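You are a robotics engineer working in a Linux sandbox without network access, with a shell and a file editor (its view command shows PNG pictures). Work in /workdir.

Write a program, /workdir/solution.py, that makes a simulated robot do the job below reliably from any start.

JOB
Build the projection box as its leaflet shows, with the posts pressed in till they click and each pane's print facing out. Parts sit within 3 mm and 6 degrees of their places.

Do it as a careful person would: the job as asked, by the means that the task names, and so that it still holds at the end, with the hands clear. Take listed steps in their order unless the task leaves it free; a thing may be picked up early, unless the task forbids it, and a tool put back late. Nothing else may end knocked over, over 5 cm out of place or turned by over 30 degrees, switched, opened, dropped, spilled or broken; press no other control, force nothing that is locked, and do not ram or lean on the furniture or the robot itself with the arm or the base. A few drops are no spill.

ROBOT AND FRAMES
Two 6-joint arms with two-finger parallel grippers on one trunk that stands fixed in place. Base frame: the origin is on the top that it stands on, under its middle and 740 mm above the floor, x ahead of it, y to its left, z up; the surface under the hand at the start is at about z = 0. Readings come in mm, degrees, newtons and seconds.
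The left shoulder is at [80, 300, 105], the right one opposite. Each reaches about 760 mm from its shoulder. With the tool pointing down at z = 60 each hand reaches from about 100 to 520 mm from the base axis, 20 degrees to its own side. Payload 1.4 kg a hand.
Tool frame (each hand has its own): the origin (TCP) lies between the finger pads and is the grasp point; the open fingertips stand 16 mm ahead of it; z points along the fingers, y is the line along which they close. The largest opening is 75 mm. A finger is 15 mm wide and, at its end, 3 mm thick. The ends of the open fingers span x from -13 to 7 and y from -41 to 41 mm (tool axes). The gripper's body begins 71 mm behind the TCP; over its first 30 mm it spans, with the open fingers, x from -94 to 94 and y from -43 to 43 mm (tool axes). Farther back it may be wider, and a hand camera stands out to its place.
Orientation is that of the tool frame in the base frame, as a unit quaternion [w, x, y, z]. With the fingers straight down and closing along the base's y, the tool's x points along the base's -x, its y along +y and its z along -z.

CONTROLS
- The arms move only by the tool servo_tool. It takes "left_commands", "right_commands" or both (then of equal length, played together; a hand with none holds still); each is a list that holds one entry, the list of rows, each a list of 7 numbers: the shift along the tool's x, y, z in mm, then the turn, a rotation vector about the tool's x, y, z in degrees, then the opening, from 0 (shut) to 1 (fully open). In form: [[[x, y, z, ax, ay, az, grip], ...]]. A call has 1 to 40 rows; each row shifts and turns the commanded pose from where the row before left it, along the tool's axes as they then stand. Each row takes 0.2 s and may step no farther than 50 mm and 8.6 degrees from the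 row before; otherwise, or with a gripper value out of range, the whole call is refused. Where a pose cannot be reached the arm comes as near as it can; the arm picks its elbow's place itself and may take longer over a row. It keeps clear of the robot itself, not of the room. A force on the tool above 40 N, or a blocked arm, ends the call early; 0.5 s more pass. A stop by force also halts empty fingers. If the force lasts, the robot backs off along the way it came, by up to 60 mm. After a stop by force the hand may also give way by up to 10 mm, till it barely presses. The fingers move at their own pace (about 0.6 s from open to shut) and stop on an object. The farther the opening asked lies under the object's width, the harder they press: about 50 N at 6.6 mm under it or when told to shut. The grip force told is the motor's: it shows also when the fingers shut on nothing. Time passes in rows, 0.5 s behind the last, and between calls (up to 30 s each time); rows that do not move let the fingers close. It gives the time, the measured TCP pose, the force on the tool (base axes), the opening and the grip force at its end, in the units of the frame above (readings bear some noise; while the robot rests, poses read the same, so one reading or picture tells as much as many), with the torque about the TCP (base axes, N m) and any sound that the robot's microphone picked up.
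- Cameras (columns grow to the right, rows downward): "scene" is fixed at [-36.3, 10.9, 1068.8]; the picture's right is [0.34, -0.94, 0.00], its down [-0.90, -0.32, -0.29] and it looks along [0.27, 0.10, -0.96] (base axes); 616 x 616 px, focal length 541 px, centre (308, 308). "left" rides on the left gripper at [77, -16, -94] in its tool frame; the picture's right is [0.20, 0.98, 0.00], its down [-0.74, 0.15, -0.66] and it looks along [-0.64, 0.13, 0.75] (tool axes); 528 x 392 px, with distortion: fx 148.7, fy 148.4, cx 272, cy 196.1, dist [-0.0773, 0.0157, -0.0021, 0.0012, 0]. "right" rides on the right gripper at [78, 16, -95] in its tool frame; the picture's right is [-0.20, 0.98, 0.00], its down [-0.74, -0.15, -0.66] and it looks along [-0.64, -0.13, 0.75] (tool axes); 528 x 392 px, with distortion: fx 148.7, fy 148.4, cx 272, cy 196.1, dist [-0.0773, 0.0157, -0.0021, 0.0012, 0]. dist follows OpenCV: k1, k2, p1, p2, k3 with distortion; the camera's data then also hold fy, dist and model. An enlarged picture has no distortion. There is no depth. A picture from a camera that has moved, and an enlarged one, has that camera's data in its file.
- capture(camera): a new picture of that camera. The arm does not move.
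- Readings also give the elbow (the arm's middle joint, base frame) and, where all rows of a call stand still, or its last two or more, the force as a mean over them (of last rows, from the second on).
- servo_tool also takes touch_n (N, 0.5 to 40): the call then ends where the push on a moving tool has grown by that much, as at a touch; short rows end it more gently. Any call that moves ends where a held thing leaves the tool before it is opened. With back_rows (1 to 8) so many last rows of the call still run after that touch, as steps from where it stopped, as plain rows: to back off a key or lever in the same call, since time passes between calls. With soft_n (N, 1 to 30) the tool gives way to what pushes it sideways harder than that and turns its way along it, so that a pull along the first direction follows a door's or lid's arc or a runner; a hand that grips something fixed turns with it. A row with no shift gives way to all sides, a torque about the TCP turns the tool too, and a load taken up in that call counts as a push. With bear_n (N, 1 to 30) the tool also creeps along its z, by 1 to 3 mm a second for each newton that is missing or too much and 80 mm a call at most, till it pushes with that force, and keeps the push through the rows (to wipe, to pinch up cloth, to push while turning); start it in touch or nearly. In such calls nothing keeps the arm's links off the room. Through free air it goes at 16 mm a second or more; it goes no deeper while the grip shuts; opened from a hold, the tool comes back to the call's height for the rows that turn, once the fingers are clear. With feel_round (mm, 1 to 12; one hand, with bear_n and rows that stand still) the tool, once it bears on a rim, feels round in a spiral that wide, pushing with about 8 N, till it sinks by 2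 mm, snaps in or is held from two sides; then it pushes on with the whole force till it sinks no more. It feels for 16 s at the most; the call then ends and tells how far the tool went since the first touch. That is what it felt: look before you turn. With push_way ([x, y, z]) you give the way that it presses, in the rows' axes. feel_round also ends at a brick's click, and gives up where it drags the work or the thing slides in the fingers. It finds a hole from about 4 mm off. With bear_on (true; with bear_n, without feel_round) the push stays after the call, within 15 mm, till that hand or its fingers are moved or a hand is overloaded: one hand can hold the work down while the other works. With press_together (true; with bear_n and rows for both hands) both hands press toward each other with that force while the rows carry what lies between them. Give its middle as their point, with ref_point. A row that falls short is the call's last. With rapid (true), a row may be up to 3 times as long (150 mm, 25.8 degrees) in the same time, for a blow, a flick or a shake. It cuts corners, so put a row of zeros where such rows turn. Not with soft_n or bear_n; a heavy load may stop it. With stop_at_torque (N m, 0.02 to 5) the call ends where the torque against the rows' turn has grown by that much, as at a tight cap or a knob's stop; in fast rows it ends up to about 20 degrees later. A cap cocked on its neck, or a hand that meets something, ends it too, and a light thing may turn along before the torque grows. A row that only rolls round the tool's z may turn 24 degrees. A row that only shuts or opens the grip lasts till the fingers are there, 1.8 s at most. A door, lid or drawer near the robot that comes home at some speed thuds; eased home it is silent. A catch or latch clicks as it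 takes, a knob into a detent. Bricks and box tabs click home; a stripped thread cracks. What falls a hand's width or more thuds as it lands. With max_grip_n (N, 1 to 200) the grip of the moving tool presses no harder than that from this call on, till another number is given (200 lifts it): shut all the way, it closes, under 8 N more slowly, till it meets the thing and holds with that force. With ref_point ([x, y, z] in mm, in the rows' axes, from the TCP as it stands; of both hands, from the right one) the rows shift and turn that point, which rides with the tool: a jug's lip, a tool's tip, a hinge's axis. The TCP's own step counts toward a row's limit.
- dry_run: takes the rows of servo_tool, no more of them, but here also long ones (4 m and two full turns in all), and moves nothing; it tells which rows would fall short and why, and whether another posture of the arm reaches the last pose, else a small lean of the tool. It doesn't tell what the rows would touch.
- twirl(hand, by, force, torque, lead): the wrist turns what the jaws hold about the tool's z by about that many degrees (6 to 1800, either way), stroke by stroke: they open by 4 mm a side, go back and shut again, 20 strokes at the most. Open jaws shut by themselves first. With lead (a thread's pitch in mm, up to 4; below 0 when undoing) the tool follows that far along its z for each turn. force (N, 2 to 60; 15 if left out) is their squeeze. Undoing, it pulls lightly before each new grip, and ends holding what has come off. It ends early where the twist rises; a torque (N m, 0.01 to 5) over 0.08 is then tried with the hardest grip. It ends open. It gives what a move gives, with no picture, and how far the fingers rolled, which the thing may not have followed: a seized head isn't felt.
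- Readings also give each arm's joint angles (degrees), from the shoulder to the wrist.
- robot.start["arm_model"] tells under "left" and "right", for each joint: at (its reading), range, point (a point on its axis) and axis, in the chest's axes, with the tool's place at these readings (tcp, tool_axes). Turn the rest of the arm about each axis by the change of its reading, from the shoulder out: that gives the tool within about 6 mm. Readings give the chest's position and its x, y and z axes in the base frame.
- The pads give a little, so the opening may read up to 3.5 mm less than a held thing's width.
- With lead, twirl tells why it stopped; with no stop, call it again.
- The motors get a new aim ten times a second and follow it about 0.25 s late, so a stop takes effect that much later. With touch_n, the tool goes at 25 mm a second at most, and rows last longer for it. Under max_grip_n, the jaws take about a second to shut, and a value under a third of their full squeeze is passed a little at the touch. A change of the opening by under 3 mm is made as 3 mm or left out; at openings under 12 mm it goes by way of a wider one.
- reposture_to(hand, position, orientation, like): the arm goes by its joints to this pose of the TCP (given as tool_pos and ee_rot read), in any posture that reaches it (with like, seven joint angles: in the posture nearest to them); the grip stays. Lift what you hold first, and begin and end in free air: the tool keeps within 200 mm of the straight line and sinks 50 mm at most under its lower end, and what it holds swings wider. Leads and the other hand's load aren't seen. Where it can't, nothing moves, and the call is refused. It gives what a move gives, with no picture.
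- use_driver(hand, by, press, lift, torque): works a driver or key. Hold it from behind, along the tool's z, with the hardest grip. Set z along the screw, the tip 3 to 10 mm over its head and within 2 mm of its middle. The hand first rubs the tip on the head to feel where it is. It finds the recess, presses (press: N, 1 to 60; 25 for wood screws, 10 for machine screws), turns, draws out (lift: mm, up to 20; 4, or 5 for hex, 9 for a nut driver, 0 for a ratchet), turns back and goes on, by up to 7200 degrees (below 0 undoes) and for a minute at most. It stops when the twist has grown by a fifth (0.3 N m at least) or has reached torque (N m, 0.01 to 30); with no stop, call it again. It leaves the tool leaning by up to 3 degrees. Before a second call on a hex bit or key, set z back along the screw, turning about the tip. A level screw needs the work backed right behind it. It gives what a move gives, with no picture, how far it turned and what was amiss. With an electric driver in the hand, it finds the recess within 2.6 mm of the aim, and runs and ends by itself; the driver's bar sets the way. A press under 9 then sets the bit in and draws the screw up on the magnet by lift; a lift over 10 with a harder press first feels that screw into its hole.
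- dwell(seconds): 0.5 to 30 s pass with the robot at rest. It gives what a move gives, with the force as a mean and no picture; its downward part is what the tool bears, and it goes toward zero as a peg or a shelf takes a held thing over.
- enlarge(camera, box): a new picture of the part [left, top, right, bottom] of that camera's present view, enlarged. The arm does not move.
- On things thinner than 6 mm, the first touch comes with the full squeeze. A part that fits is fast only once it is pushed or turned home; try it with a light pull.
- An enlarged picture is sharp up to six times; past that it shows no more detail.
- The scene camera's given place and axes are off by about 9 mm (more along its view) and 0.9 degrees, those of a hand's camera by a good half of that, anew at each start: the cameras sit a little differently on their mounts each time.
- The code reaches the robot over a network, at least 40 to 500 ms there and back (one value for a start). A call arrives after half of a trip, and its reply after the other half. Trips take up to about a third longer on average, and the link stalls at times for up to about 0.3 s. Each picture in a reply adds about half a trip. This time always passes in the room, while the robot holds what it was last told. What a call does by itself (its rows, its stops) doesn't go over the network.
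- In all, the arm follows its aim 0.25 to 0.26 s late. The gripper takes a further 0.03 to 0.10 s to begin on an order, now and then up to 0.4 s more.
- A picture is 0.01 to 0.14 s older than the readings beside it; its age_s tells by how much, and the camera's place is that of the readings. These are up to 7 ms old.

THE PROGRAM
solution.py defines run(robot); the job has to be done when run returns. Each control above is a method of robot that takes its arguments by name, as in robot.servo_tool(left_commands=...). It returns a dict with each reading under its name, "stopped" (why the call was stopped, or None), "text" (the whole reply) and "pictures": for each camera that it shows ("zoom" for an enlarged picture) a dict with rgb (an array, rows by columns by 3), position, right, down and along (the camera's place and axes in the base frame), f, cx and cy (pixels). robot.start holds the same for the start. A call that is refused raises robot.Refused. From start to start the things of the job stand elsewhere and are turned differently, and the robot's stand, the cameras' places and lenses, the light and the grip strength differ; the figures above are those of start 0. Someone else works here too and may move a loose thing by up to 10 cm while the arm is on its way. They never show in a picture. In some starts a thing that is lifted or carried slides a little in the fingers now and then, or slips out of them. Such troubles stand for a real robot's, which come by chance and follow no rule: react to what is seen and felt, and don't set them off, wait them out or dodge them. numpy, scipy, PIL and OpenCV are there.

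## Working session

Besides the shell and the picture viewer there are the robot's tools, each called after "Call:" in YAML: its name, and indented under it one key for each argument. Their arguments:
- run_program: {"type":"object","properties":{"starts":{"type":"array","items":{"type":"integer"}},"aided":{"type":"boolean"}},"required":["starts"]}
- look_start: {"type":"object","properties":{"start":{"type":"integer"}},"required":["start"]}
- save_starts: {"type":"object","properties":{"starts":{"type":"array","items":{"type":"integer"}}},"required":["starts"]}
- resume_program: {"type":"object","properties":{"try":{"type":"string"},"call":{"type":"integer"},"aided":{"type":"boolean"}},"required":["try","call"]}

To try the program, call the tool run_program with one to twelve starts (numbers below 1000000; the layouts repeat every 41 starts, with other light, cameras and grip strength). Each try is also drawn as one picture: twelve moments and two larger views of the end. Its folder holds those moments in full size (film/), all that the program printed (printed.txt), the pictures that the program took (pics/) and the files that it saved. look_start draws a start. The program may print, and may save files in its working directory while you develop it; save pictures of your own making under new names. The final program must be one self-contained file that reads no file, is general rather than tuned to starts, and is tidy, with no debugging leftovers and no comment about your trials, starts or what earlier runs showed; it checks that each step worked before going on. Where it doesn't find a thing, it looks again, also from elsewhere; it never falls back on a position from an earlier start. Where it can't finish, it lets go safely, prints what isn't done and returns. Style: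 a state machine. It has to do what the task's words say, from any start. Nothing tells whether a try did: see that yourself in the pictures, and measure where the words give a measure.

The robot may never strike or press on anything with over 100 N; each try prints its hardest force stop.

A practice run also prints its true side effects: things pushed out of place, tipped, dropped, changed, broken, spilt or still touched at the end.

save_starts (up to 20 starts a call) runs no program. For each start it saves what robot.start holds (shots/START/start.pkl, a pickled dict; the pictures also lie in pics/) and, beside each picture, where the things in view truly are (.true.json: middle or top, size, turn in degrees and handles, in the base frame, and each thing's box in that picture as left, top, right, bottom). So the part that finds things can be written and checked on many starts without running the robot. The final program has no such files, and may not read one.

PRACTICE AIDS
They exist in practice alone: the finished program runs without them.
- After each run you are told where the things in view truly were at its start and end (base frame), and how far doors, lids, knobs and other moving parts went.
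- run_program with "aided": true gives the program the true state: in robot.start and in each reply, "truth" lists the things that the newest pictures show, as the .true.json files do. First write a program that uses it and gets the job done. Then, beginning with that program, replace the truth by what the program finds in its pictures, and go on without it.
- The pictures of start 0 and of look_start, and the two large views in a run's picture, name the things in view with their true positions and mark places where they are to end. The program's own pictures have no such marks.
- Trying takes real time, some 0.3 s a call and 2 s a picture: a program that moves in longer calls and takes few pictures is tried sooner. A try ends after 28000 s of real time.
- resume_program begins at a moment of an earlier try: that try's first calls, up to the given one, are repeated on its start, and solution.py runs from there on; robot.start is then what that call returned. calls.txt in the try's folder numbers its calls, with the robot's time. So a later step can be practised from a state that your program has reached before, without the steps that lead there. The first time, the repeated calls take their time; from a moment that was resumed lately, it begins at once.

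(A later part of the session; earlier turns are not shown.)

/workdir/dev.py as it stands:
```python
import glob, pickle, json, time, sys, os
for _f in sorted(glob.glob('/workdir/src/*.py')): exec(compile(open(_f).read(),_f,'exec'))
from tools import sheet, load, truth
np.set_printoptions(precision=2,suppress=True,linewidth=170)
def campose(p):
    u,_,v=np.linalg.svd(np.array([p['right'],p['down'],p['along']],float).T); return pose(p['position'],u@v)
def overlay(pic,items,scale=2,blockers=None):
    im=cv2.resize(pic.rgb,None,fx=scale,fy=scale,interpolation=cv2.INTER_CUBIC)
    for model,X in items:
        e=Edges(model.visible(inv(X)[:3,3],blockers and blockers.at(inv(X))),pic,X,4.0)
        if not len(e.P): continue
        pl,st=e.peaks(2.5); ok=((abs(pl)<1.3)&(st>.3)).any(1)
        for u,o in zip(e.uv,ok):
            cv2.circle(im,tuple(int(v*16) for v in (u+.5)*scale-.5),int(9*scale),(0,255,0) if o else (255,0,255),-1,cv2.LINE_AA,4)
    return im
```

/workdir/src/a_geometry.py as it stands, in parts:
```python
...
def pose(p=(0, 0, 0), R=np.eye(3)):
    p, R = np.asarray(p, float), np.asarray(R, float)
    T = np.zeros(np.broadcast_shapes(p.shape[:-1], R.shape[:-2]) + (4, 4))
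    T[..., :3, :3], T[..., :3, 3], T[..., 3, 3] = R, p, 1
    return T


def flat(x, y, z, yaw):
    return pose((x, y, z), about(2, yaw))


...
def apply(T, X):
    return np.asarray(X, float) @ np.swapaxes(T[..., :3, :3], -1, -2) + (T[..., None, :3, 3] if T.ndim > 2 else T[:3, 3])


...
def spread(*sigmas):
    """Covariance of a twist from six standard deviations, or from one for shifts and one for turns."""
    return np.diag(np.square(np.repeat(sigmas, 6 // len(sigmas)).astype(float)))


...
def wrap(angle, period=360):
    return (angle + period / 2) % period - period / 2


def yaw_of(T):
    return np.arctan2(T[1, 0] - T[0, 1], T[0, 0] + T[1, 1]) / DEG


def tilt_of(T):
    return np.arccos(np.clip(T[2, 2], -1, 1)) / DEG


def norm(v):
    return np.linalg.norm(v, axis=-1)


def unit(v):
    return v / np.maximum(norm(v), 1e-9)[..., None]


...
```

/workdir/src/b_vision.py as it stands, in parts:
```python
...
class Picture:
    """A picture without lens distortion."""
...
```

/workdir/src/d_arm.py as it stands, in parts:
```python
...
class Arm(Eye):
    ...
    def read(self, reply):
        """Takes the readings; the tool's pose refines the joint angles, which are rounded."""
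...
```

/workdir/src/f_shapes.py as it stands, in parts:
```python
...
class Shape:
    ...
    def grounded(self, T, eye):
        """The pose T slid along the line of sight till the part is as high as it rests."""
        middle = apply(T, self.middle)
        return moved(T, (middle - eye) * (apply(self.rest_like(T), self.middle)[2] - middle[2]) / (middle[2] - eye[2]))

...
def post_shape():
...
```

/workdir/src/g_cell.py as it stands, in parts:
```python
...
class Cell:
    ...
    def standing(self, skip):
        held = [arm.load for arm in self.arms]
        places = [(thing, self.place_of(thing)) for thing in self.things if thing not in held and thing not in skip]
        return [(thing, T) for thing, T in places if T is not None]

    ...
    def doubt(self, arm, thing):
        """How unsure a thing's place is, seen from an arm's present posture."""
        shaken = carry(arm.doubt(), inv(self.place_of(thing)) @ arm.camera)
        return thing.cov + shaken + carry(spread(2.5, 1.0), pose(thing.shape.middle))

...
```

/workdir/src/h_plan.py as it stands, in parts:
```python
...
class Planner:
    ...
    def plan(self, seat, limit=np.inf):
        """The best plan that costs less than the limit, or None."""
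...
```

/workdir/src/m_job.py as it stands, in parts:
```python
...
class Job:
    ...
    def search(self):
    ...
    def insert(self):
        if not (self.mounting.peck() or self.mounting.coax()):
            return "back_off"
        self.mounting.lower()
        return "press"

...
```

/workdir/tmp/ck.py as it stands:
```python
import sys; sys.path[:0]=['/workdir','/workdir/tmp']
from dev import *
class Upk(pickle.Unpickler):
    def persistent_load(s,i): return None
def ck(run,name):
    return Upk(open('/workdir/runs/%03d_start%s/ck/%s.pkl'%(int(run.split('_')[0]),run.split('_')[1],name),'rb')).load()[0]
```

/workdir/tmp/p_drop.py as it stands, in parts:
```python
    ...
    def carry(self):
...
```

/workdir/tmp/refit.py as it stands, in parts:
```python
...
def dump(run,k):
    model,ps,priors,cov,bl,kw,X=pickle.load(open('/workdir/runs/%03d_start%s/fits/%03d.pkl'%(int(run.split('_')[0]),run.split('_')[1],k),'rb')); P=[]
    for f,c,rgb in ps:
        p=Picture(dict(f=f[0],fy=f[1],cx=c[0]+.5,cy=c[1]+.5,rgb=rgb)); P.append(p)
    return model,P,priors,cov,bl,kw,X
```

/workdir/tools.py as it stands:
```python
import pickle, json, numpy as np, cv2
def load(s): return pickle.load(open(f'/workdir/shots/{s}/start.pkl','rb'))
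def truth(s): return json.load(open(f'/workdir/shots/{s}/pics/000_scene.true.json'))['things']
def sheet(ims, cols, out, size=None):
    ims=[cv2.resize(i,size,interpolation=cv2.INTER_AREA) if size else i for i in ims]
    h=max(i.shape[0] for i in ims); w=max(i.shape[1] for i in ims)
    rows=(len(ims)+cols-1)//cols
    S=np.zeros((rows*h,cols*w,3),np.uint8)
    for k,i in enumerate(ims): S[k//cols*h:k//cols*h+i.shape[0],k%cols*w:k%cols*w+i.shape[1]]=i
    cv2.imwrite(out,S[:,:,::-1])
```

```bash
cd /workdir; sed -n 378,412p runs/045_start10/log.txt | cut -c1-170; echo; sed -n 321,352p runs/045_start16/log.txt | cut -c1-170; echo; sed -n 272,305p runs/045_start20/log.txt | cut -c1-170
```

```text
334  733.0   press left 24 [450.4 190.2  -3.7] [ 1. -0. 24.] True
335  734.4   press True gaps [-1.2  0.8 -0.2] rot [0.4 0.1 0.1] F [-2.  0.  3.] w 19.2
335  734.4 STATE release (real 1691 s)
336  735.9   fingers left 34.0 34.1 [-1.  0.  0.]
337  739.3 STATE choose (real 1695 s)
337  739.3   plan post ([('l', 171, 44)], 6.0)
337  739.3   plan post None
337  739.3 STATE locate (real 1699 s)
342  755.0   fit159 sight l post share 0.79 n 367 moved [  0.6 -10.4  -4.4  -3.9   1.8   9.9] d 274 5.0s
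342  755.0   sight true error (0 -4 -3, 5 1)
344  755.0   fit160 spot l post share 0.81 n 259 moved [ -4.8 -10.9  -9.9  -1.4   0.3 -16.8] d 285 7.2s
344  755.0   fit161 spot l post share 0.84 n 263 moved [ 0.2 -1.  -3.9 -0.4 -0.   0.6] d 289 1.5s
344  755.0  spot left post 0.84 (0 -13 -13, 15 1)BAD
344  755.0   plan post ([('l', 75, 50), ('r', 174, 119), ('l', 44, 20)], 6.2)
344  755.0 STATE pick (real 1729 s)
347  766.3   fit162 sight l post share 0.83 n 284 moved [-0.6  2.6  5.8 -0.1  0.  -1.1] d 192 1.6s
347  766.3   sight true error (2 -7 -8, 15 1)BAD
354  776.7   fingers left 0.0 20.5 [ 1. -3.  1.]
356  779.9 SHIFT blue pane [-8. 27.  9.] 7 tilt 4
356  779.9 SHIFT green pane [-10.  38.   5.] 7 tilt 4
356  779.9 SHIFT parts board [-12.  31.   8.] 7 tilt 3
356  779.9   fit163 in_hand l post share 0.77 n 349 moved [ 1.9  9.7 -2.   1.2 -0.2  0.1] d 138 3.2s
358  785.5   fingers left 34.0 34.4 [ 0. -1.  1.]
359  788.7 STATE locate (real 1763 s)
362  792.8 SHIFT blue pane [ -3. -12.  -9.] 5 tilt 2
362  792.8 SHIFT green pane [-4. -6. -5.] 5 tilt 3
362  792.8 SHIFT parts board [ 2. -9. -8.] 5 tilt 0
362  792.8   fit164 sight l post share 0.83 n 487 moved [-0.7 -2.3  6.5 -1.9  0.2 -2.7] d 258 2.3s
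362  792.8   sight true error (-3 -1 -3, 0 2)
364  792.8   fit165 spot l post share 0.29 n 279 moved [ 1.8 -3.5 -8.7 -7.3 -1.6  0.2] d 297 5.0s
365  792.8   fit166 spot l post share 0.84 n 550 moved [-5.5  7.7  0.4  0.2  0.2 -3.7] d 252 6.6s
365  792.8   fit167 spot l post share 0.85 n 535 moved [-0.1  0.2  0.2 -0.1 -0.  -0.3] d 252 1.9s
365  792.8  spot left post 0.85 (-7 -2 0, 0 0)
365  792.8   plan post ([('l', 75, 50), ('r', 174, 119), ('l', 44, 20)], 6.2)
365  792.8 STATE pick (real 1788 s)

266  703.7   press left 17 [295.6  52.2   3.4] [ 0. -1. 20.] True
267  705.2   press True gaps [ 0.4 -0.5  0.2] rot [0.1 0.  0.1] F [-1.  0.  2.] w 19.2
267  705.2 STATE release (real 1482 s)
268  707.0   fingers left 34.0 34.2 [-0.  1.  0.]
269  710.9 STATE choose (real 1488 s)
269  710.9   plan post ([('l', 75, 50), ('r', 174, 119), ('l', 44, 20)], 6.8)
269  710.9   plan post ([('l', 71, 39)], 2.3)
269  710.9 STATE locate (real 1496 s)
274  727.9   fit113 sight l post share 0.75 n 387 moved [ 2.3  6.1 16.9 -4.8  3.   9. ] d 258 2.2s
274  727.9   sight true error (9 14 16, 11 5)
276  727.9   fit114 spot l post share 0.80 n 248 moved [-13.7 -16.  -14.8  -0.2   0.4  64.5] d 302 3.8s
276  727.9   fit115 spot l post share 0.84 n 257 moved [-2.1  0.2 -4.2  0.   0.7 -0.7] d 306 3.9s
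276  727.9  spot left post 0.84 (-19 -18 -18, -27 1)BAD
276  727.9   plan post ([('l', 78, 59), ('r', 175, 119), ('l', 45, 20)], 7.4)
276  727.9 STATE pick (real 1530 s)
279  741.1   fit116 sight l post share 0.88 n 274 moved [ 6.9 -1.2 14.6 -0.2  0.9  2.2] d 189 1.7s
279  741.1   sight true error (-6 -9 -4, -23 2)BAD
279  741.1   plan post ([('l', 70, 39)], 2.6)
279  741.1 STATE pick (real 1541 s)
282  748.7   fit117 sight l post share 0.75 n 485 moved [ 6.   0.1  0.3  0.3 -3.   2.8] d 226 2.3s
282  748.7   sight true error (-5 -6 -4, -20 0)BAD
291  764.9   fingers left 0.0 22.5 [ 0.  1. -0.]
293  768.4 SHIFT blue pane [ 4. -6.  0.] -15 tilt 0
293  768.4 SHIFT green pane [ -1. -28.   0.] -15 tilt 3
293  768.4 SHIFT parts board [ -1. -13.   0.] -15 tilt 0
293  768.4   fit118 in_hand l post share 0.90 n 353 moved [7.2 0.9 2.8 0.3 1.9 2. ] d 163 3.3s
295  776.9   fingers left 34.0 34.2 [0. 1. 0.]
296  780.7 STATE locate (real 1588 s)
299  785.1   fit119 sight l post share 0.92 n 307 moved [ 0.4 -0.9  0.2 -0.2  0.6  0.7] d 264 4.3s
299  785.1   sight true error (1 0 0, 0 0)
299  785.1   plan post ([('l', 70, 39)], 2.4)
299  785.1 STATE pick (real 1599 s)

229  489.8 STATE release (real 1174 s)
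230  491.1   fingers right 34.0 34.3 [0. 0. 1.]
231  494.5 STATE choose (real 1177 s)
231  494.5   plan post ([('r', 44, 20)], 2.5)
231  494.5   plan post ([('l', 67, 29)], 0.4)
231  494.5   plan post None
231  494.5 STATE locate (real 1185 s)
236  512.5   fit112 sight l post share 0.60 n 299 moved [ -5.2 -18.9 -11.7  -0.7   0.7   4.4] d 289 8.5s
236  512.5   sight true error (-3 -24 -11, 3 1)
238  512.5   fit113 spot l post share 0.31 n 257 moved [-10.8  -6.8  -3.   -4.1   6.4  -0.7] d 285 5.5s
239  512.5   fit114 spot l post share 0.71 n 407 moved [  4.   -3.4   6.6  -2.5   5.6 -58.7] d 252 3.6s
239  512.5   fit115 spot l post share 0.70 n 426 moved [ 3.   4.2 -6.2  2.9 -2.1  0.2] d 255 3.7s
240  512.5   fit116 spot l post share 0.73 n 427 moved [   2.4   -5.2   17.8  121.9  -12.4 -120.9] d 282 5.1s
240  512.5   fit117 spot l post share 0.74 n 447 moved [ 6.5 -0.3 -3.9 -0.4 -6.4 -0.2] d 281 5.1s
241  512.5   fit118 spot l post share 0.18 n 351 moved [ -5.6 -22.1  -0.4  -9.2   1.   18. ] d 295 7.9s
241  512.5  spot left post 0.72 (-2 -12 -12, -20 6)BAD
241  512.5   plan post ([('l', 78, 59)], 1.0)
241  512.5 STATE pick (real 1248 s)
244  531.4   fit119 sight l post share 0.91 n 290 moved [10.  -1.7  9.2  0.4  2.7  0.2] d 180 3.2s
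244  531.4   sight true error (-5 -3 -2, -22 3)BAD
244  531.4   plan post ([('l', 70, 39)], 0.5)
244  531.4 STATE pick (real 1256 s)
247  538.2   fit120 sight l post share 0.85 n 437 moved [-2.3  0.6 -2.8 -0.   0.5  2. ] d 226 1.7s
247  538.2   sight true error (-6 -5 -5, -20 2)BAD
254  548.5   fingers left 0.0 21.8 [-0.  0.  0.]
256  551.7 SHIFT blue pane [-11.   4.   0.] -12 tilt 4
256  551.7 SHIFT green pane [-11. -13.   0.] -12 tilt 4
256  551.7 SHIFT parts board [-12.  -2.   0.] -12 tilt 0
256  551.7   fit121 in_hand l post share 0.85 n 364 moved [6.5 1.  2.  0.4 2.7 2.3] d 156 0.9s
258  558.2   fingers left 34.0 34.3 [ 0. -0.  1.]
259  561.6 STATE locate (real 1288 s)
262  565.8   fit122 sight l post share 0.90 n 411 moved [-1.2  1.4 -1.9 -0.2  1.7 -3.4] d 272 3.9s
262  565.8   sight true error (-3 -1 -4, -4 0)
262  565.8   plan post ([('l', 66, 29)], 0.4)
```

```bash
cd /workdir; find runs -maxdepth 1 -name "0[0-3]*" | while read d; do rm -rf $d/fits $d/pics $d/film; done; du -sh runs; ls runs/045_start10 | head; sed -n 345,366p runs/045_start10/calls.txt | cut -c1-200
```

```text
33G	runs
calls.txt
ck
film
film.png
fits
log.txt
pics
printed.txt
solution.py
345 765.4 s servo_tool
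346 766.3 s reposture_to
347 766.4 s enlarge
348 768.5 s servo_tool
349 769.9 s servo_tool
350 772.1 s servo_tool
351 773.2 s servo_tool
352 774.2 s servo_tool
353 775.3 s servo_tool
354 776.7 s servo_tool
355 779.9 s servo_tool
356 780.1 s enlarge
357 784.1 s servo_tool
358 785.5 s servo_tool
359 788.7 s servo_tool
360 792.0 s servo_tool
361 792.8 s reposture_to
362 792.9 s enlarge
363 794.0 s capture
364 794.4 s enlarge
365 796.4 s enlarge
366 804.4 s servo_tool
```

```bash
cd /workdir; python - <<'EOF'
import cv2,sys
sys.path.insert(0,'/workdir')
from tools import sheet
ims=[cv2.imread('runs/045_start%d/fits/%03d.jpg'%a)[:,:792,::-1] for a in [(10,161),(10,162),(16,115),(16,117),(20,115),(20,120)]]
sheet(ims,3,'/workdir/tmp/v.png',(660,490))
EOF
du -sh runs/* | sort -h | awk '{print $1,$2}' | tail -50 | tr '\n' ' '
```

```text
164M runs/044_start5 174M runs/044_start15 184M runs/034_start0 234M runs/040_start12 240M runs/041_start12 242M runs/040_start4 270M runs/041_start4 277M runs/037_start6 296M runs/037_start0 296M runs/037_start2 304M runs/043_start4 332M runs/038_start3 361M runs/039_start13 361M runs/041_start33 390M runs/041_start9 400M runs/041_start31 411M runs/038_start5 422M runs/038_start8 458M runs/038_start10 460M runs/039_start11 734M runs/043_start35 744M runs/045_start23 758M runs/041_start24 759M runs/040_start7 763M runs/040_start18 773M runs/040_start3 791M runs/040_start9 796M runs/045_start8 798M runs/045_start16 807M runs/043_start33 812M runs/043_start30 814M runs/043_start14 816M runs/040_start1 827M runs/045_start21 834M runs/045_start6 839M runs/045_start19 840M runs/041_start14 856M runs/043_start40 868M runs/043_start12 878M runs/045_start20 884M runs/045_start4 892M runs/040_start14 893M runs/045_start10 896M runs/045_start15 908M runs/045_start5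 933M runs/043_start9 940M runs/041_start22 944M runs/043_start31 1.1G runs/041_start17 1.5G runs/041_start30 
```

View /workdir/tmp/v.png

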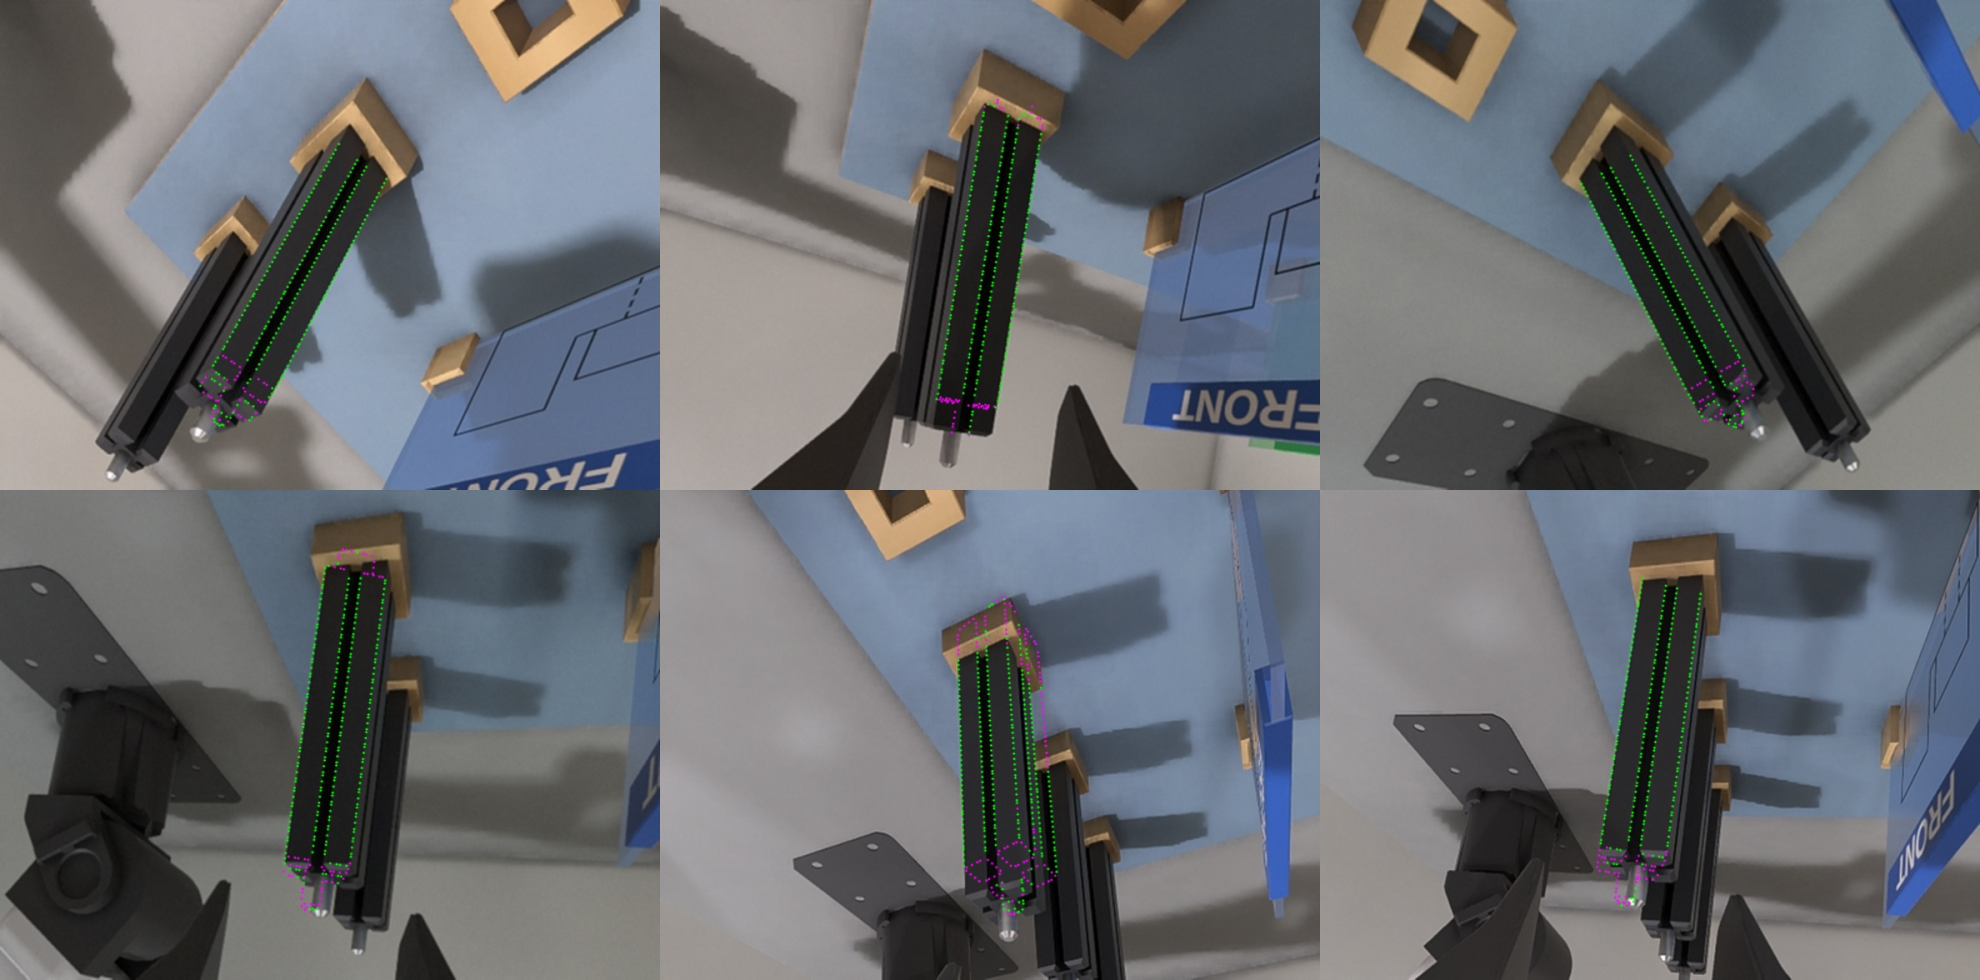

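```bash
cd /workdir; find runs -maxdepth 1 -name "0[0-3]*" | while read d; do rm -rf $d/ck; done; ls -la runs/045_start10/ck | head -4; du -sh runs/045_start10/*; cat > tmp/ps.py <<'EOF'
import sys,glob,re
rows=[]
for f in sorted(sum((glob.glob('/workdir/runs/%03d_start*/log.txt'%int(r)) for r in sys.argv[1:]),[])):
    L=open(f).read().split('\n'); st=None; cur=None
    for i,l in enumerate(L):
        w=l.split()
        if len(w)>3 and w[2]=='STATE': st=w[3]
        m=re.search(r'fit(\d+) sight (.) post share (\S+) n (\d+)',l)
        if m and st in('locate','pick','survey'):
            e=re.search(r'\((-?\d+) (-?\d+) (-?\d+), (-?\d+) (-?\d+)\)',L[i+1])
            if e: rows.append((f.split('/')[-2][1:].replace('start',''),st,m[1],m[2],float(m[3]),int(m[4]),[int(v) for v in e.groups()]))
import numpy as np
for st in('locate','pick'):
  for a in 'lr':
    v=[r for r in rows if r[1]==st and r[3]==a]
    bad=[r for r in v if np.linalg.norm(r[6][:3])>7 or abs(r[6][3])>6]
    good=[r for r in v if r not in bad]
    print(st,a,len(v),'bad',len(bad),'good shares',np.percentile([r[4] for r in good],(0,10,50,90)))
    for r in bad: print('    ',r)
EOF
python tmp/ps.py 40 41 43 45
```

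```text
total 457748
drwxr-xr-x 2 agent agent    4096 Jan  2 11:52 .
drwxr-xr-x 6 agent agent    4096 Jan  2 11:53 ..
-rw-r--r-- 1 agent agent 4160784 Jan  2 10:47 0_start.pkl
16K	runs/045_start10/calls.txt
448M	runs/045_start10/ck
2.5M	runs/045_start10/film
1.2M	runs/045_start10/film.png
362M	runs/045_start10/fits
64K	runs/045_start10/log.txt
80M	runs/045_start10/pics
4.0K	runs/045_start10/printed.txt
4.0K	runs/045_start10/solution.py
locate l 51 bad 7 good shares [0.67  0.813 0.91  0.947]
     ('40_3', 'locate', '122', 'l', 0.68, 418, [-3, 1, -9, 5, 1])
     ('41_14', 'locate', '127', 'l', 0.93, 259, [4, -1, 6, 1, 1])
     ('43_12', 'locate', '166', 'l', 0.63, 367, [9, -9, -14, 9, 0])
     ('45_16', 'locate', '113', 'l', 0.75, 387, [9, 14, 16, 11, 5])
     ('45_20', 'locate', '112', 'l', 0.6, 299, [-3, -24, -11, 3, 1])
     ('45_20', 'locate', '150', 'l', 0.68, 340, [3, -7, -14, 14, 0])
     ('45_6', 'locate', '135', 'l', 0.77, 328, [2, -4, -6, 6, 0])
locate r 73 bad 10 good shares [0.72 0.85 0.91 0.94]
     ('41_17', 'locate', '116', 'r', 0.5, 372, [21, -12, 25, 6, 1])
     ('41_17', 'locate', '194', 'r', 0.67, 318, [3, -2, 29, 0, 3])
     ('43_31', 'locate', '103', 'r', 0.75, 423, [-1, -8, -8, -8, 4])
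     ('43_31', 'locate', '119', 'r', 0.88, 407, [0, 1, 0, 30, 0])
     ('43_33', 'locate', '171', 'r', 0.77, 256, [12, -12, -18, 29, 0])
     ('43_40', 'locate', '113', 'r', 0.57, 251, [0, 6, 9, 0, 2])
     ('43_40', 'locate', '128', 'r', 0.72, 456, [-1, -2, 8, 0, 2])
     ('45_16', 'locate', '132', 'r', 0.7, 279, [10, 3, -2, 17, 1])
     ('45_19', 'locate', '163', 'r', 0.51, 125, [-1, -3, 1, 27, 91])
     ('45_20', 'locate', '166', 'r', 0.87, 555, [0, 0, 1, -33, 0])
pick l 55 bad 6 good shares [0.79 0.83 0.93 1.  ]
     ('40_1', 'pick', '163', 'l', 0.96, 443, [-4, 5, -3, 1, 1])
     ('45_10', 'pick', '162', 'l', 0.83, 284, [2, -7, -8, 15, 1])
     ('45_16', 'pick', '116', 'l', 0.88, 274, [-6, -9, -4, -23, 2])
     ('45_16', 'pick', '117', 'l', 0.75, 485, [-5, -6, -4, -20, 0])
     ('45_20', 'pick', '119', 'l', 0.91, 290, [-5, -3, -2, -22, 3])
     ('45_20', 'pick', '120', 'l', 0.85, 437, [-6, -5, -5, -20, 2])
pick r 73 bad 5 good shares [0.67  0.807 0.865 0.92 ]
     ('43_31', 'pick', '106', 'r', 0.81, 171, [0, -4, -1, -7, 1])
     ('43_31', 'pick', '121', 'r', 0.79, 296, [-1, 0, 0, 30, 0])
     ('43_35', 'pick', '109', 'r', 0.74, 299, [0, -6, -5, -3, 1])
     ('43_40', 'pick', '131', 'r', 0.68, 428, [-3, 0, -16, 4, 1])
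     ('45_20', 'pick', '168', 'r', 0.81, 285, [0, 0, 2, -32, 0])
```

```bash
cd /workdir; cat > tmp/pb.py <<'EOF'
# benchmark set for post sightings: picture, prior, truth in the camera frame
import sys,glob,re,pickle
sys.path[:0]=['/workdir','/workdir/tmp']
from ck import *
out=[]
for f in sorted(sum((glob.glob('/workdir/runs/%03d_start*/log.txt'%int(r)) for r in (43,45)),[])):
    d=os.path.dirname(f); L=open(f).read().split('\n'); st=None
    for i,l in enumerate(L):
        w=l.split()
        if len(w)>3 and w[2]=='STATE': st=w[3]; n0=w[0]
        m=re.search(r'fit(\d+) sight (.) post share (\S+) n (\d+)',l)
        if m and st=='locate':
            e=re.search(r'\((-?\d+) (-?\d+) (-?\d+), (-?\d+) (-?\d+)\)',L[i+1])
            nxt=next(x.split() for x in L[i:] if ' STATE ' in x)
            if not e or nxt[3]!='pick': continue
            job=Upk(open(d+'/ck/%s_pick.pkl'%nxt[0],'rb')).load()[0]; arm=job.cell.arms[m[2]=='r']; C=arm.camera
            model,pics,priors,cov,bl,k,X=pickle.load(open(d+'/fits/%s.pkl'%m[1],'rb'))
            e=[int(v) for v in e.groups()]; T=C@X; mid=apply(T,(0,0,50))-e[:3]
            if abs(mid[2]-70)>10: continue
            Tt=flat(*mid,yaw_of(T)-e[3])@pose((0,0,-50))
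            twins=[U for t,U in job.cell.standing([job.plan.thing]) if t.name=='post']
            out.append(dict(name=d.split('/')[-1][1:].replace('start','')+':'+m[1],pic=pics[0],prior=priors[0],cov=cov,bl=bl,X=X,C=C,true=Tt,doubt=arm.doubt(),twins=twins,share=float(m[3])))
pickle.dump(out,open('/workdir/tmp/posts.pkl','wb')); print(len(out))
EOF
python tmp/pb.py; cat > tmp/pb2.py <<'EOF'
import sys; sys.path[:0]=['/workdir','/workdir/tmp']
from dev import *
D=pickle.load(open('/workdir/tmp/posts.pkl','rb')); shape=post_shape()
def pic(d): f,c,rgb=d['pic']; return Picture(dict(f=f[0],fy=f[1],cx=c[0]+.5,cy=c[1]+.5,rgb=rgb))
def err(d,X):
    T=d['C']@X; return np.r_[apply(T,(0,0,50))-apply(d['true'],(0,0,50)),wrap(yaw_of(T)-yaw_of(d['true']),90),tilt_of(T)]
if __name__=='__main__':
    P=np.array([err(d,d['prior']) for d in D]); print('prior rms',np.sqrt((P**2).mean(0)),'max',abs(P).max(0))
    print('sig',np.median([np.sqrt(np.diag(carry(d['cov'],pose((0,0,-50))))) for d in D],0))
    E=np.array([err(d,d['X']) for d in D]); good=(norm(E[:,:3])<7)&(abs(E[:,3])<6); print('good rms',np.sqrt((E[good]**2).mean(0)),E[good].mean(0),good.sum())
    for d,e,g,p in zip(D,E,good,P):
        eye=d['C'][:3,3]; m=d['true'][:3,3]; r=unit((m-eye)*(1,1,0))
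        side=min([norm(np.cross(r,(U[:3,3]-m)*(1,1,0))) for U in d['twins'] if norm(U[:3,3]-m)<130 and U[2,3]<14 or norm(U[:3,3]-m)<70],default=99)
        d['side']=side
        if not g or side<30: print(d['name'],g,d['share'],'side %d'%side,'prior',p.round(),'err',e.round())
    ims=[overlay(pic(d),[(shape.model,d['X'])],1.5,d['bl']) for d,g in zip(D,good) if g][::9][:6]
    sheet(ims,3,'/workdir/tmp/v.png',(660,490))
EOF
python tmp/pb2.py
```

```text
79
prior rms [10.03  6.97  3.25  5.72 10.41] max [39.04 31.28 18.97 27.46 91.45]
sig [ 7.3   7.54 10.96  1.87  1.85  1.92]
good rms [1.62 1.01 1.39 0.98 0.59] [ 0.39 -0.33  0.25  0.1   0.43] 67
43_12:107 True 0.77 side 16 prior [ 1. -5. -0.  0.  1.] err [1. 0. 1. 0. 1.]
43_12:126 True 0.9 side 29 prior [ 2. -5.  0. -0.  1.] err [2. 0. 0. 0. 0.]
43_12:166 False 0.63 side 99 prior [ 1. -0.  0. 13.  1.] err [  9.  -9. -14.   9.   1.]
43_14:088 True 0.72 side 13 prior [3. 1. 0. 1. 1.] err [ 3.  0. -1. -2.  1.]
43_14:107 True 0.92 side 1 prior [ 3. -1. -0.  0.  1.] err [1. 0. 1. 0. 0.]
43_30:114 True 0.87 side 21 prior [-0. -1.  0. -4.  1.] err [ 1. -1.  2.  0.  0.]
43_30:140 True 0.94 side 22 prior [-1. -1.  1. -6.  1.] err [ 1. -1.  2.  0.  1.]
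43_31:103 False 0.75 side 27 prior [ -2.  -9. -15.  -8.   4.] err [-1. -8. -8. -8.  5.]
43_31:142 True 0.92 side 0 prior [ 4. -1.  1.  0.  1.] err [1. 0. 0. 0. 0.]
43_33:158 True 0.9 side 25 prior [ 4. -5. -4.  6.  2.] err [1. 0. 1. 0. 0.]
43_33:171 False 0.77 side 26 prior [ 14. -17. -19.  27.   1.] err [ 12. -12. -18.  29.   0.]
43_35:108 True 0.86 side 18 prior [ 3. -3. -1. -0.  1.] err [ 2. -2.  1.  0.  1.]
43_35:122 True 0.93 side 23 prior [ 2. -1.  1.  0.  0.] err [ 2. -1.  1.  0.  0.]
43_40:113 False 0.57 side 99 prior [38. -6. -0.  2.  0.] err [0. 6. 9. 0. 2.]
43_40:128 False 0.72 side 10 prior [39. -7. -0.  2.  0.] err [-1. -2.  8.  0.  3.]
43_9:109 True 0.87 side 21 prior [-1. -2. -0. -0.  0.] err [ 0. -1.  0.  0.  0.]
43_9:146 True 0.82 side 6 prior [-3. -2. -0. -0.  0.] err [0. 0. 1. 0. 0.]
45_10:128 True 0.91 side 2 prior [ 1.  5. -0.  0.  1.] err [-2.  0.  0.  0.  0.]
45_10:141 True 0.82 side 24 prior [ 0.  7. -1. -0.  1.] err [-2.  1.  0.  0.  0.]
45_10:159 True 0.79 side 23 prior [-2.  2.  2. -5.  5.] err [ 0. -4. -3.  5.  1.]
45_10:164 True 0.83 side 22 prior [-3. -0. -9.  3.  1.] err [-3. -1. -3.  0.  2.]
45_16:113 False 0.75 side 28 prior [ 5.  3. -1.  2.  0.] err [ 9. 14. 16. 11.  6.]
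45_16:119 True 0.92 side 29 prior [-0. -1. -0. -1.  1.] err [1. 0. 0. 0. 0.]
45_16:132 False 0.7 side 99 prior [ 28. -16.   0.  17.   0.] err [10.  3. -2. 17.  1.]
45_19:126 False 0.67 side 43 prior [ 34. -19.   1.   4.   1.] err [ 4. -4. -4.  6.  0.]
45_19:163 False 0.51 side 41 prior [ 2. -9.  5. 27. 91.] err [-1. -3.  1. 27. 91.]
45_20:112 False 0.6 side 27 prior [ 1. -5.  1. -1.  0.] err [ -3. -24. -11.   3.   1.]
45_20:150 False 0.68 side 99 prior [ 28. -31.   0.  11.   0.] err [  3.  -7. -14.  14.   1.]
45_21:132 True 0.88 side 15 prior [-1. -5.  1. -0.  0.] err [ 2. -2. -1.  4.  1.]
45_21:146 True 0.88 side 28 prior [ 2. -2.  0. -0.  0.] err [2. 0. 0. 0. 0.]
45_23:104 True 0.87 side 24 prior [ 2. -1.  0. -0.  0.] err [2. 0. 0. 0. 0.]
45_23:130 True 0.94 side 28 prior [3. 0. 0. 0. 0.] err [1. 0. 1. 0. 0.]
45_4:160 True 0.71 side 23 prior [1. 5. 0. 0. 2.] err [ 0. -1.  0.  0.  1.]
45_5:135 True 0.85 side 25 prior [-1. -2.  0. -0.  0.] err [-1.  1.  0.  0.  0.]
45_6:135 False 0.77 side 24 prior [-1.  1.  1. -1.  0.] err [ 2. -4. -6.  6.  0.]
45_8:156 True 0.91 side 27 prior [ 2.  4. -0.  0.  0.] err [1. 0. 0. 0. 0.]
```

View /workdir/tmp/v.png

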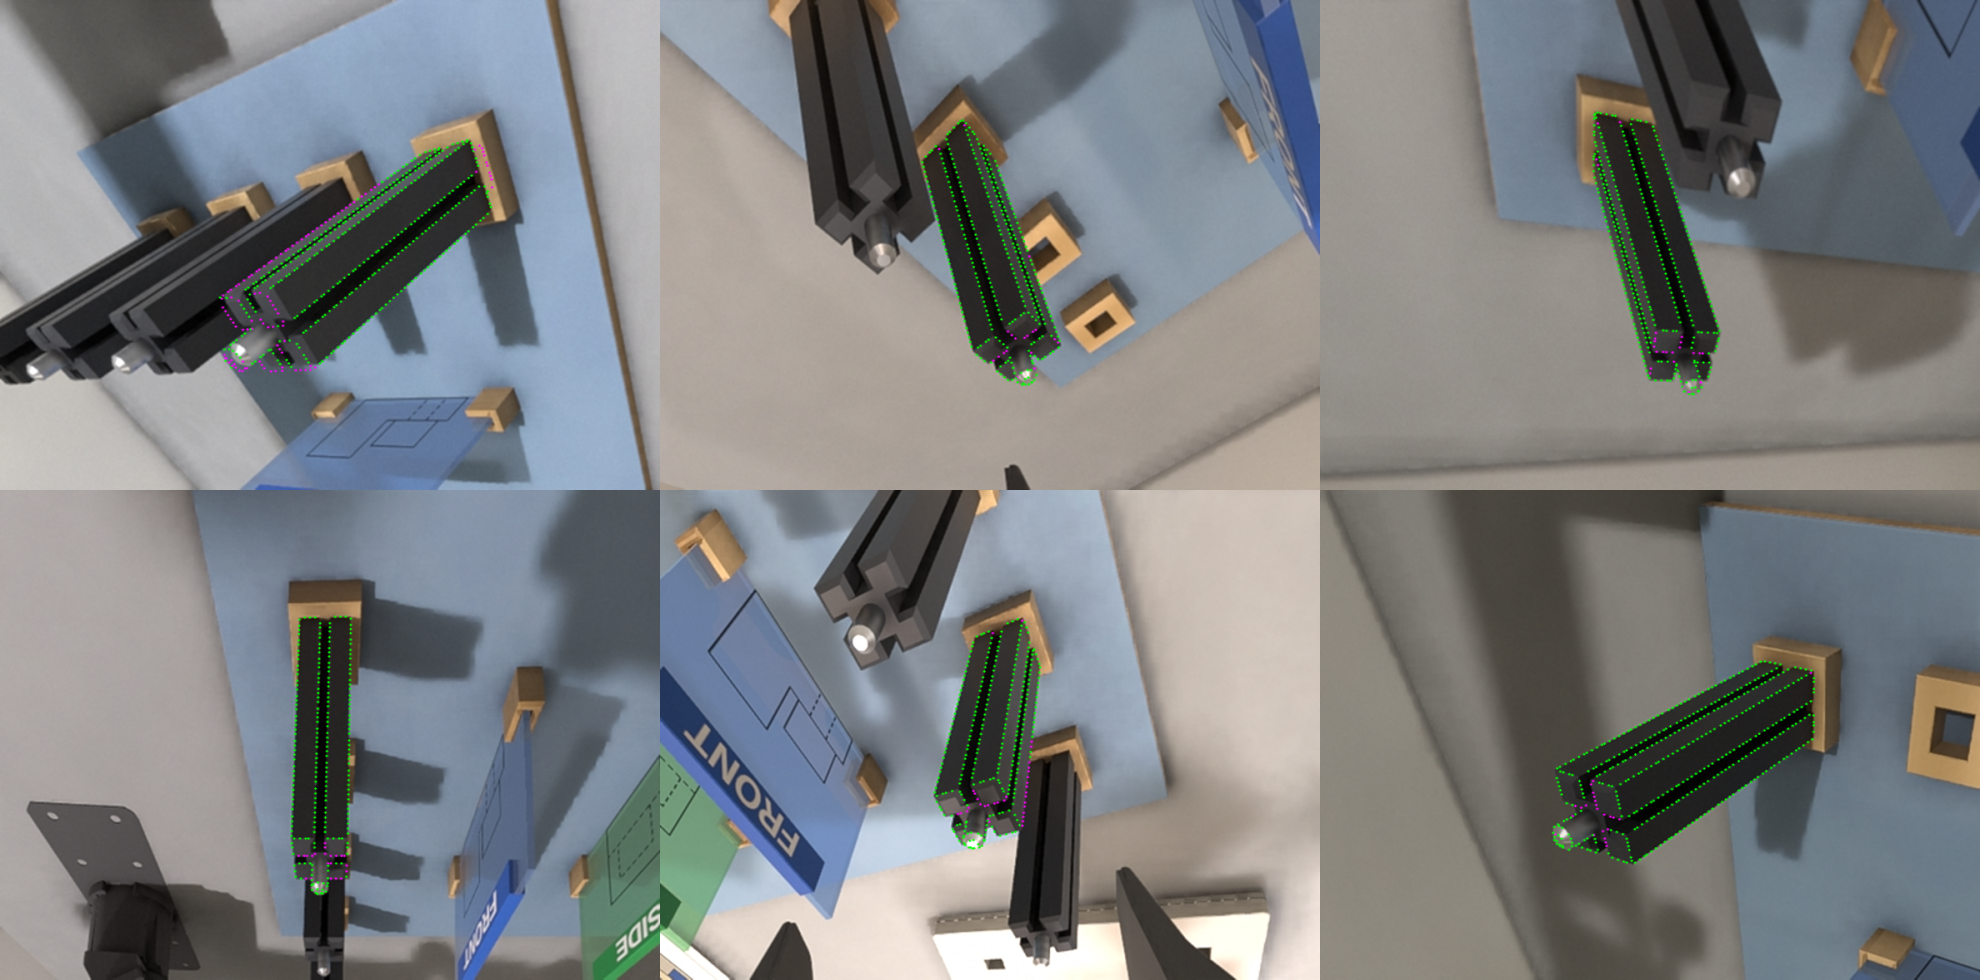

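```bash
cd /workdir; grep -h "fingers .* 0.0 " runs/04[35]_start*/log.txt | awk '{print $6}' | sort -n | uniq -c | awk '{printf "%s:%s ",$2,$1}'; echo; cat > tmp/pb3.py <<'EOF'
from pb2 import *
import dev
def trial(name,mk,sel):
    bad=[];sh=[];t0=time.time()
    for d in sel:
        dev.RANDOM=np.random.default_rng(1)
        T=d['C']@d['prior']; T=shape.grounded(T,np.array([-36,11,1069.])); X=inv(d['C'])@T
        cov=mk+carry(d['doubt'],inv(X))+spread(2.5,1.0); cov=carry(mk+spread(2.5,1.0),pose(shape.middle))+carry(d['doubt'],inv(X))
        f=dev.fit(shape.model,[pic(d)],[X],cov,d['bl'],tries=2500); e=err(d,f.X)
        (bad if norm(e[:3])>6 or abs(e[3])>5 else sh).append((d['name'],round(f.score,2),e.round()))
    print(name,'%.0fs'%(time.time()-t0),'good scores',np.percentile([s[1] for s in sh],(0,10,25,50)))
    for b in bad: print('   ',*b)
sel=[d for d in D if norm(err(d,d['prior'])[:3])<15 and err(d,d['prior'])[4]<20 and d['share']<0.9]
if __name__=='__main__':
    print(len(sel))
    trial('loose',spread(6,6,10,1.5,1.5,1.5),sel)
    trial('racked',spread(5,5,1.5,1.5,1.5,5),sel)
EOF
cd tmp; python pb3.py
```

```text
2.0:1 2.1:4 2.2:17 2.3:2 2.6:2 2.8:2 2.9:1 5.9:2 6.0:3 6.1:22 6.2:34 6.3:7 10.7:2 11.2:5 11.3:4 11.4:5 11.5:7 19.1:13 19.2:57 19.3:13 19.4:18 19.5:10 20.0:1 20.2:1 20.5:1 21.8:1 22.5:1 26.2:1 26.3:1 26.4:4 26.5:6 26.6:7 26.7:2 31.2:1 31.3:3 31.4:3 31.5:4 31.6:1 39.0:1 47.2:1 47.3:5 47.4:7 47.6:1 55.3:3 
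27
loose 33s good scores [0.76 0.8  0.82 0.85]
    43_12:166 0.57 [  9.  -9. -12.   9.   1.]
    45_16:113 0.4 [5. 4. 5. 2. 4.]
    45_20:112 0.58 [ 7. 14. 12.  8.  6.]
    45_4:160 0.61 [ 5. -7. -5.  8.  2.]
    45_6:135 0.73 [ 2. -4. -6.  6.  0.]
racked 35s good scores [0.7  0.77 0.82 0.85]
    45_16:113 0.64 [ 9. 14. 12. 11.  4.]
    45_20:112 0.65 [ 7. 14.  8.  9.  4.]
    45_4:160 0.64 [ 5. -7. -5.  8.  1.]
    45_6:135 0.75 [ 2. -3. -5.  6.  1.]
```

```bash
cd /workdir/tmp; cat > pb4.py <<'EOF'
from pb2 import *
ims=[]
for d in D:
    if d['name'] in ('45_16:113','45_20:112','45_4:160','45_6:135','45_10:159','43_12:166'):
        X=inv(d['C'])@d['true']; cov=carry(spread(2,2,1.5,1,1,2),pose(shape.middle))
        f=fit(shape.model,[pic(d)],[X],cov,d['bl'],tries=2500)
        print(d['name'],round(f.share,2),f.count,err(d,f.X).round(), 'px/mm',pic(d).f[0]/norm(X[:3,3]))
        ims.append(overlay(pic(d),[(shape.model,f.X)],1.5,d['bl']))
sheet(ims,3,'/workdir/tmp/v.png',(660,490))
EOF
python pb4.py
```

```text
43_12:166 0.9 430 [ 1.  0. -0. -0.  0.] px/mm 1.9613510368036473
45_10:159 0.79 367 [-0. -3. -1.  5.  0.] px/mm 1.526673066561189
45_16:113 0.78 342 [-3. -5. -4. -7.  0.] px/mm 1.4852090715951771
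45_20:112 0.83 379 [-0.  1. -1. -1.  0.] px/mm 1.5638160591318837
45_4:160 0.84 419 [-0. -1.  2.  0.  0.] px/mm 2.145464453730567
45_6:135 0.76 333 [ 1. -3. -4.  6.  1.] px/mm 1.6012974544123137
```

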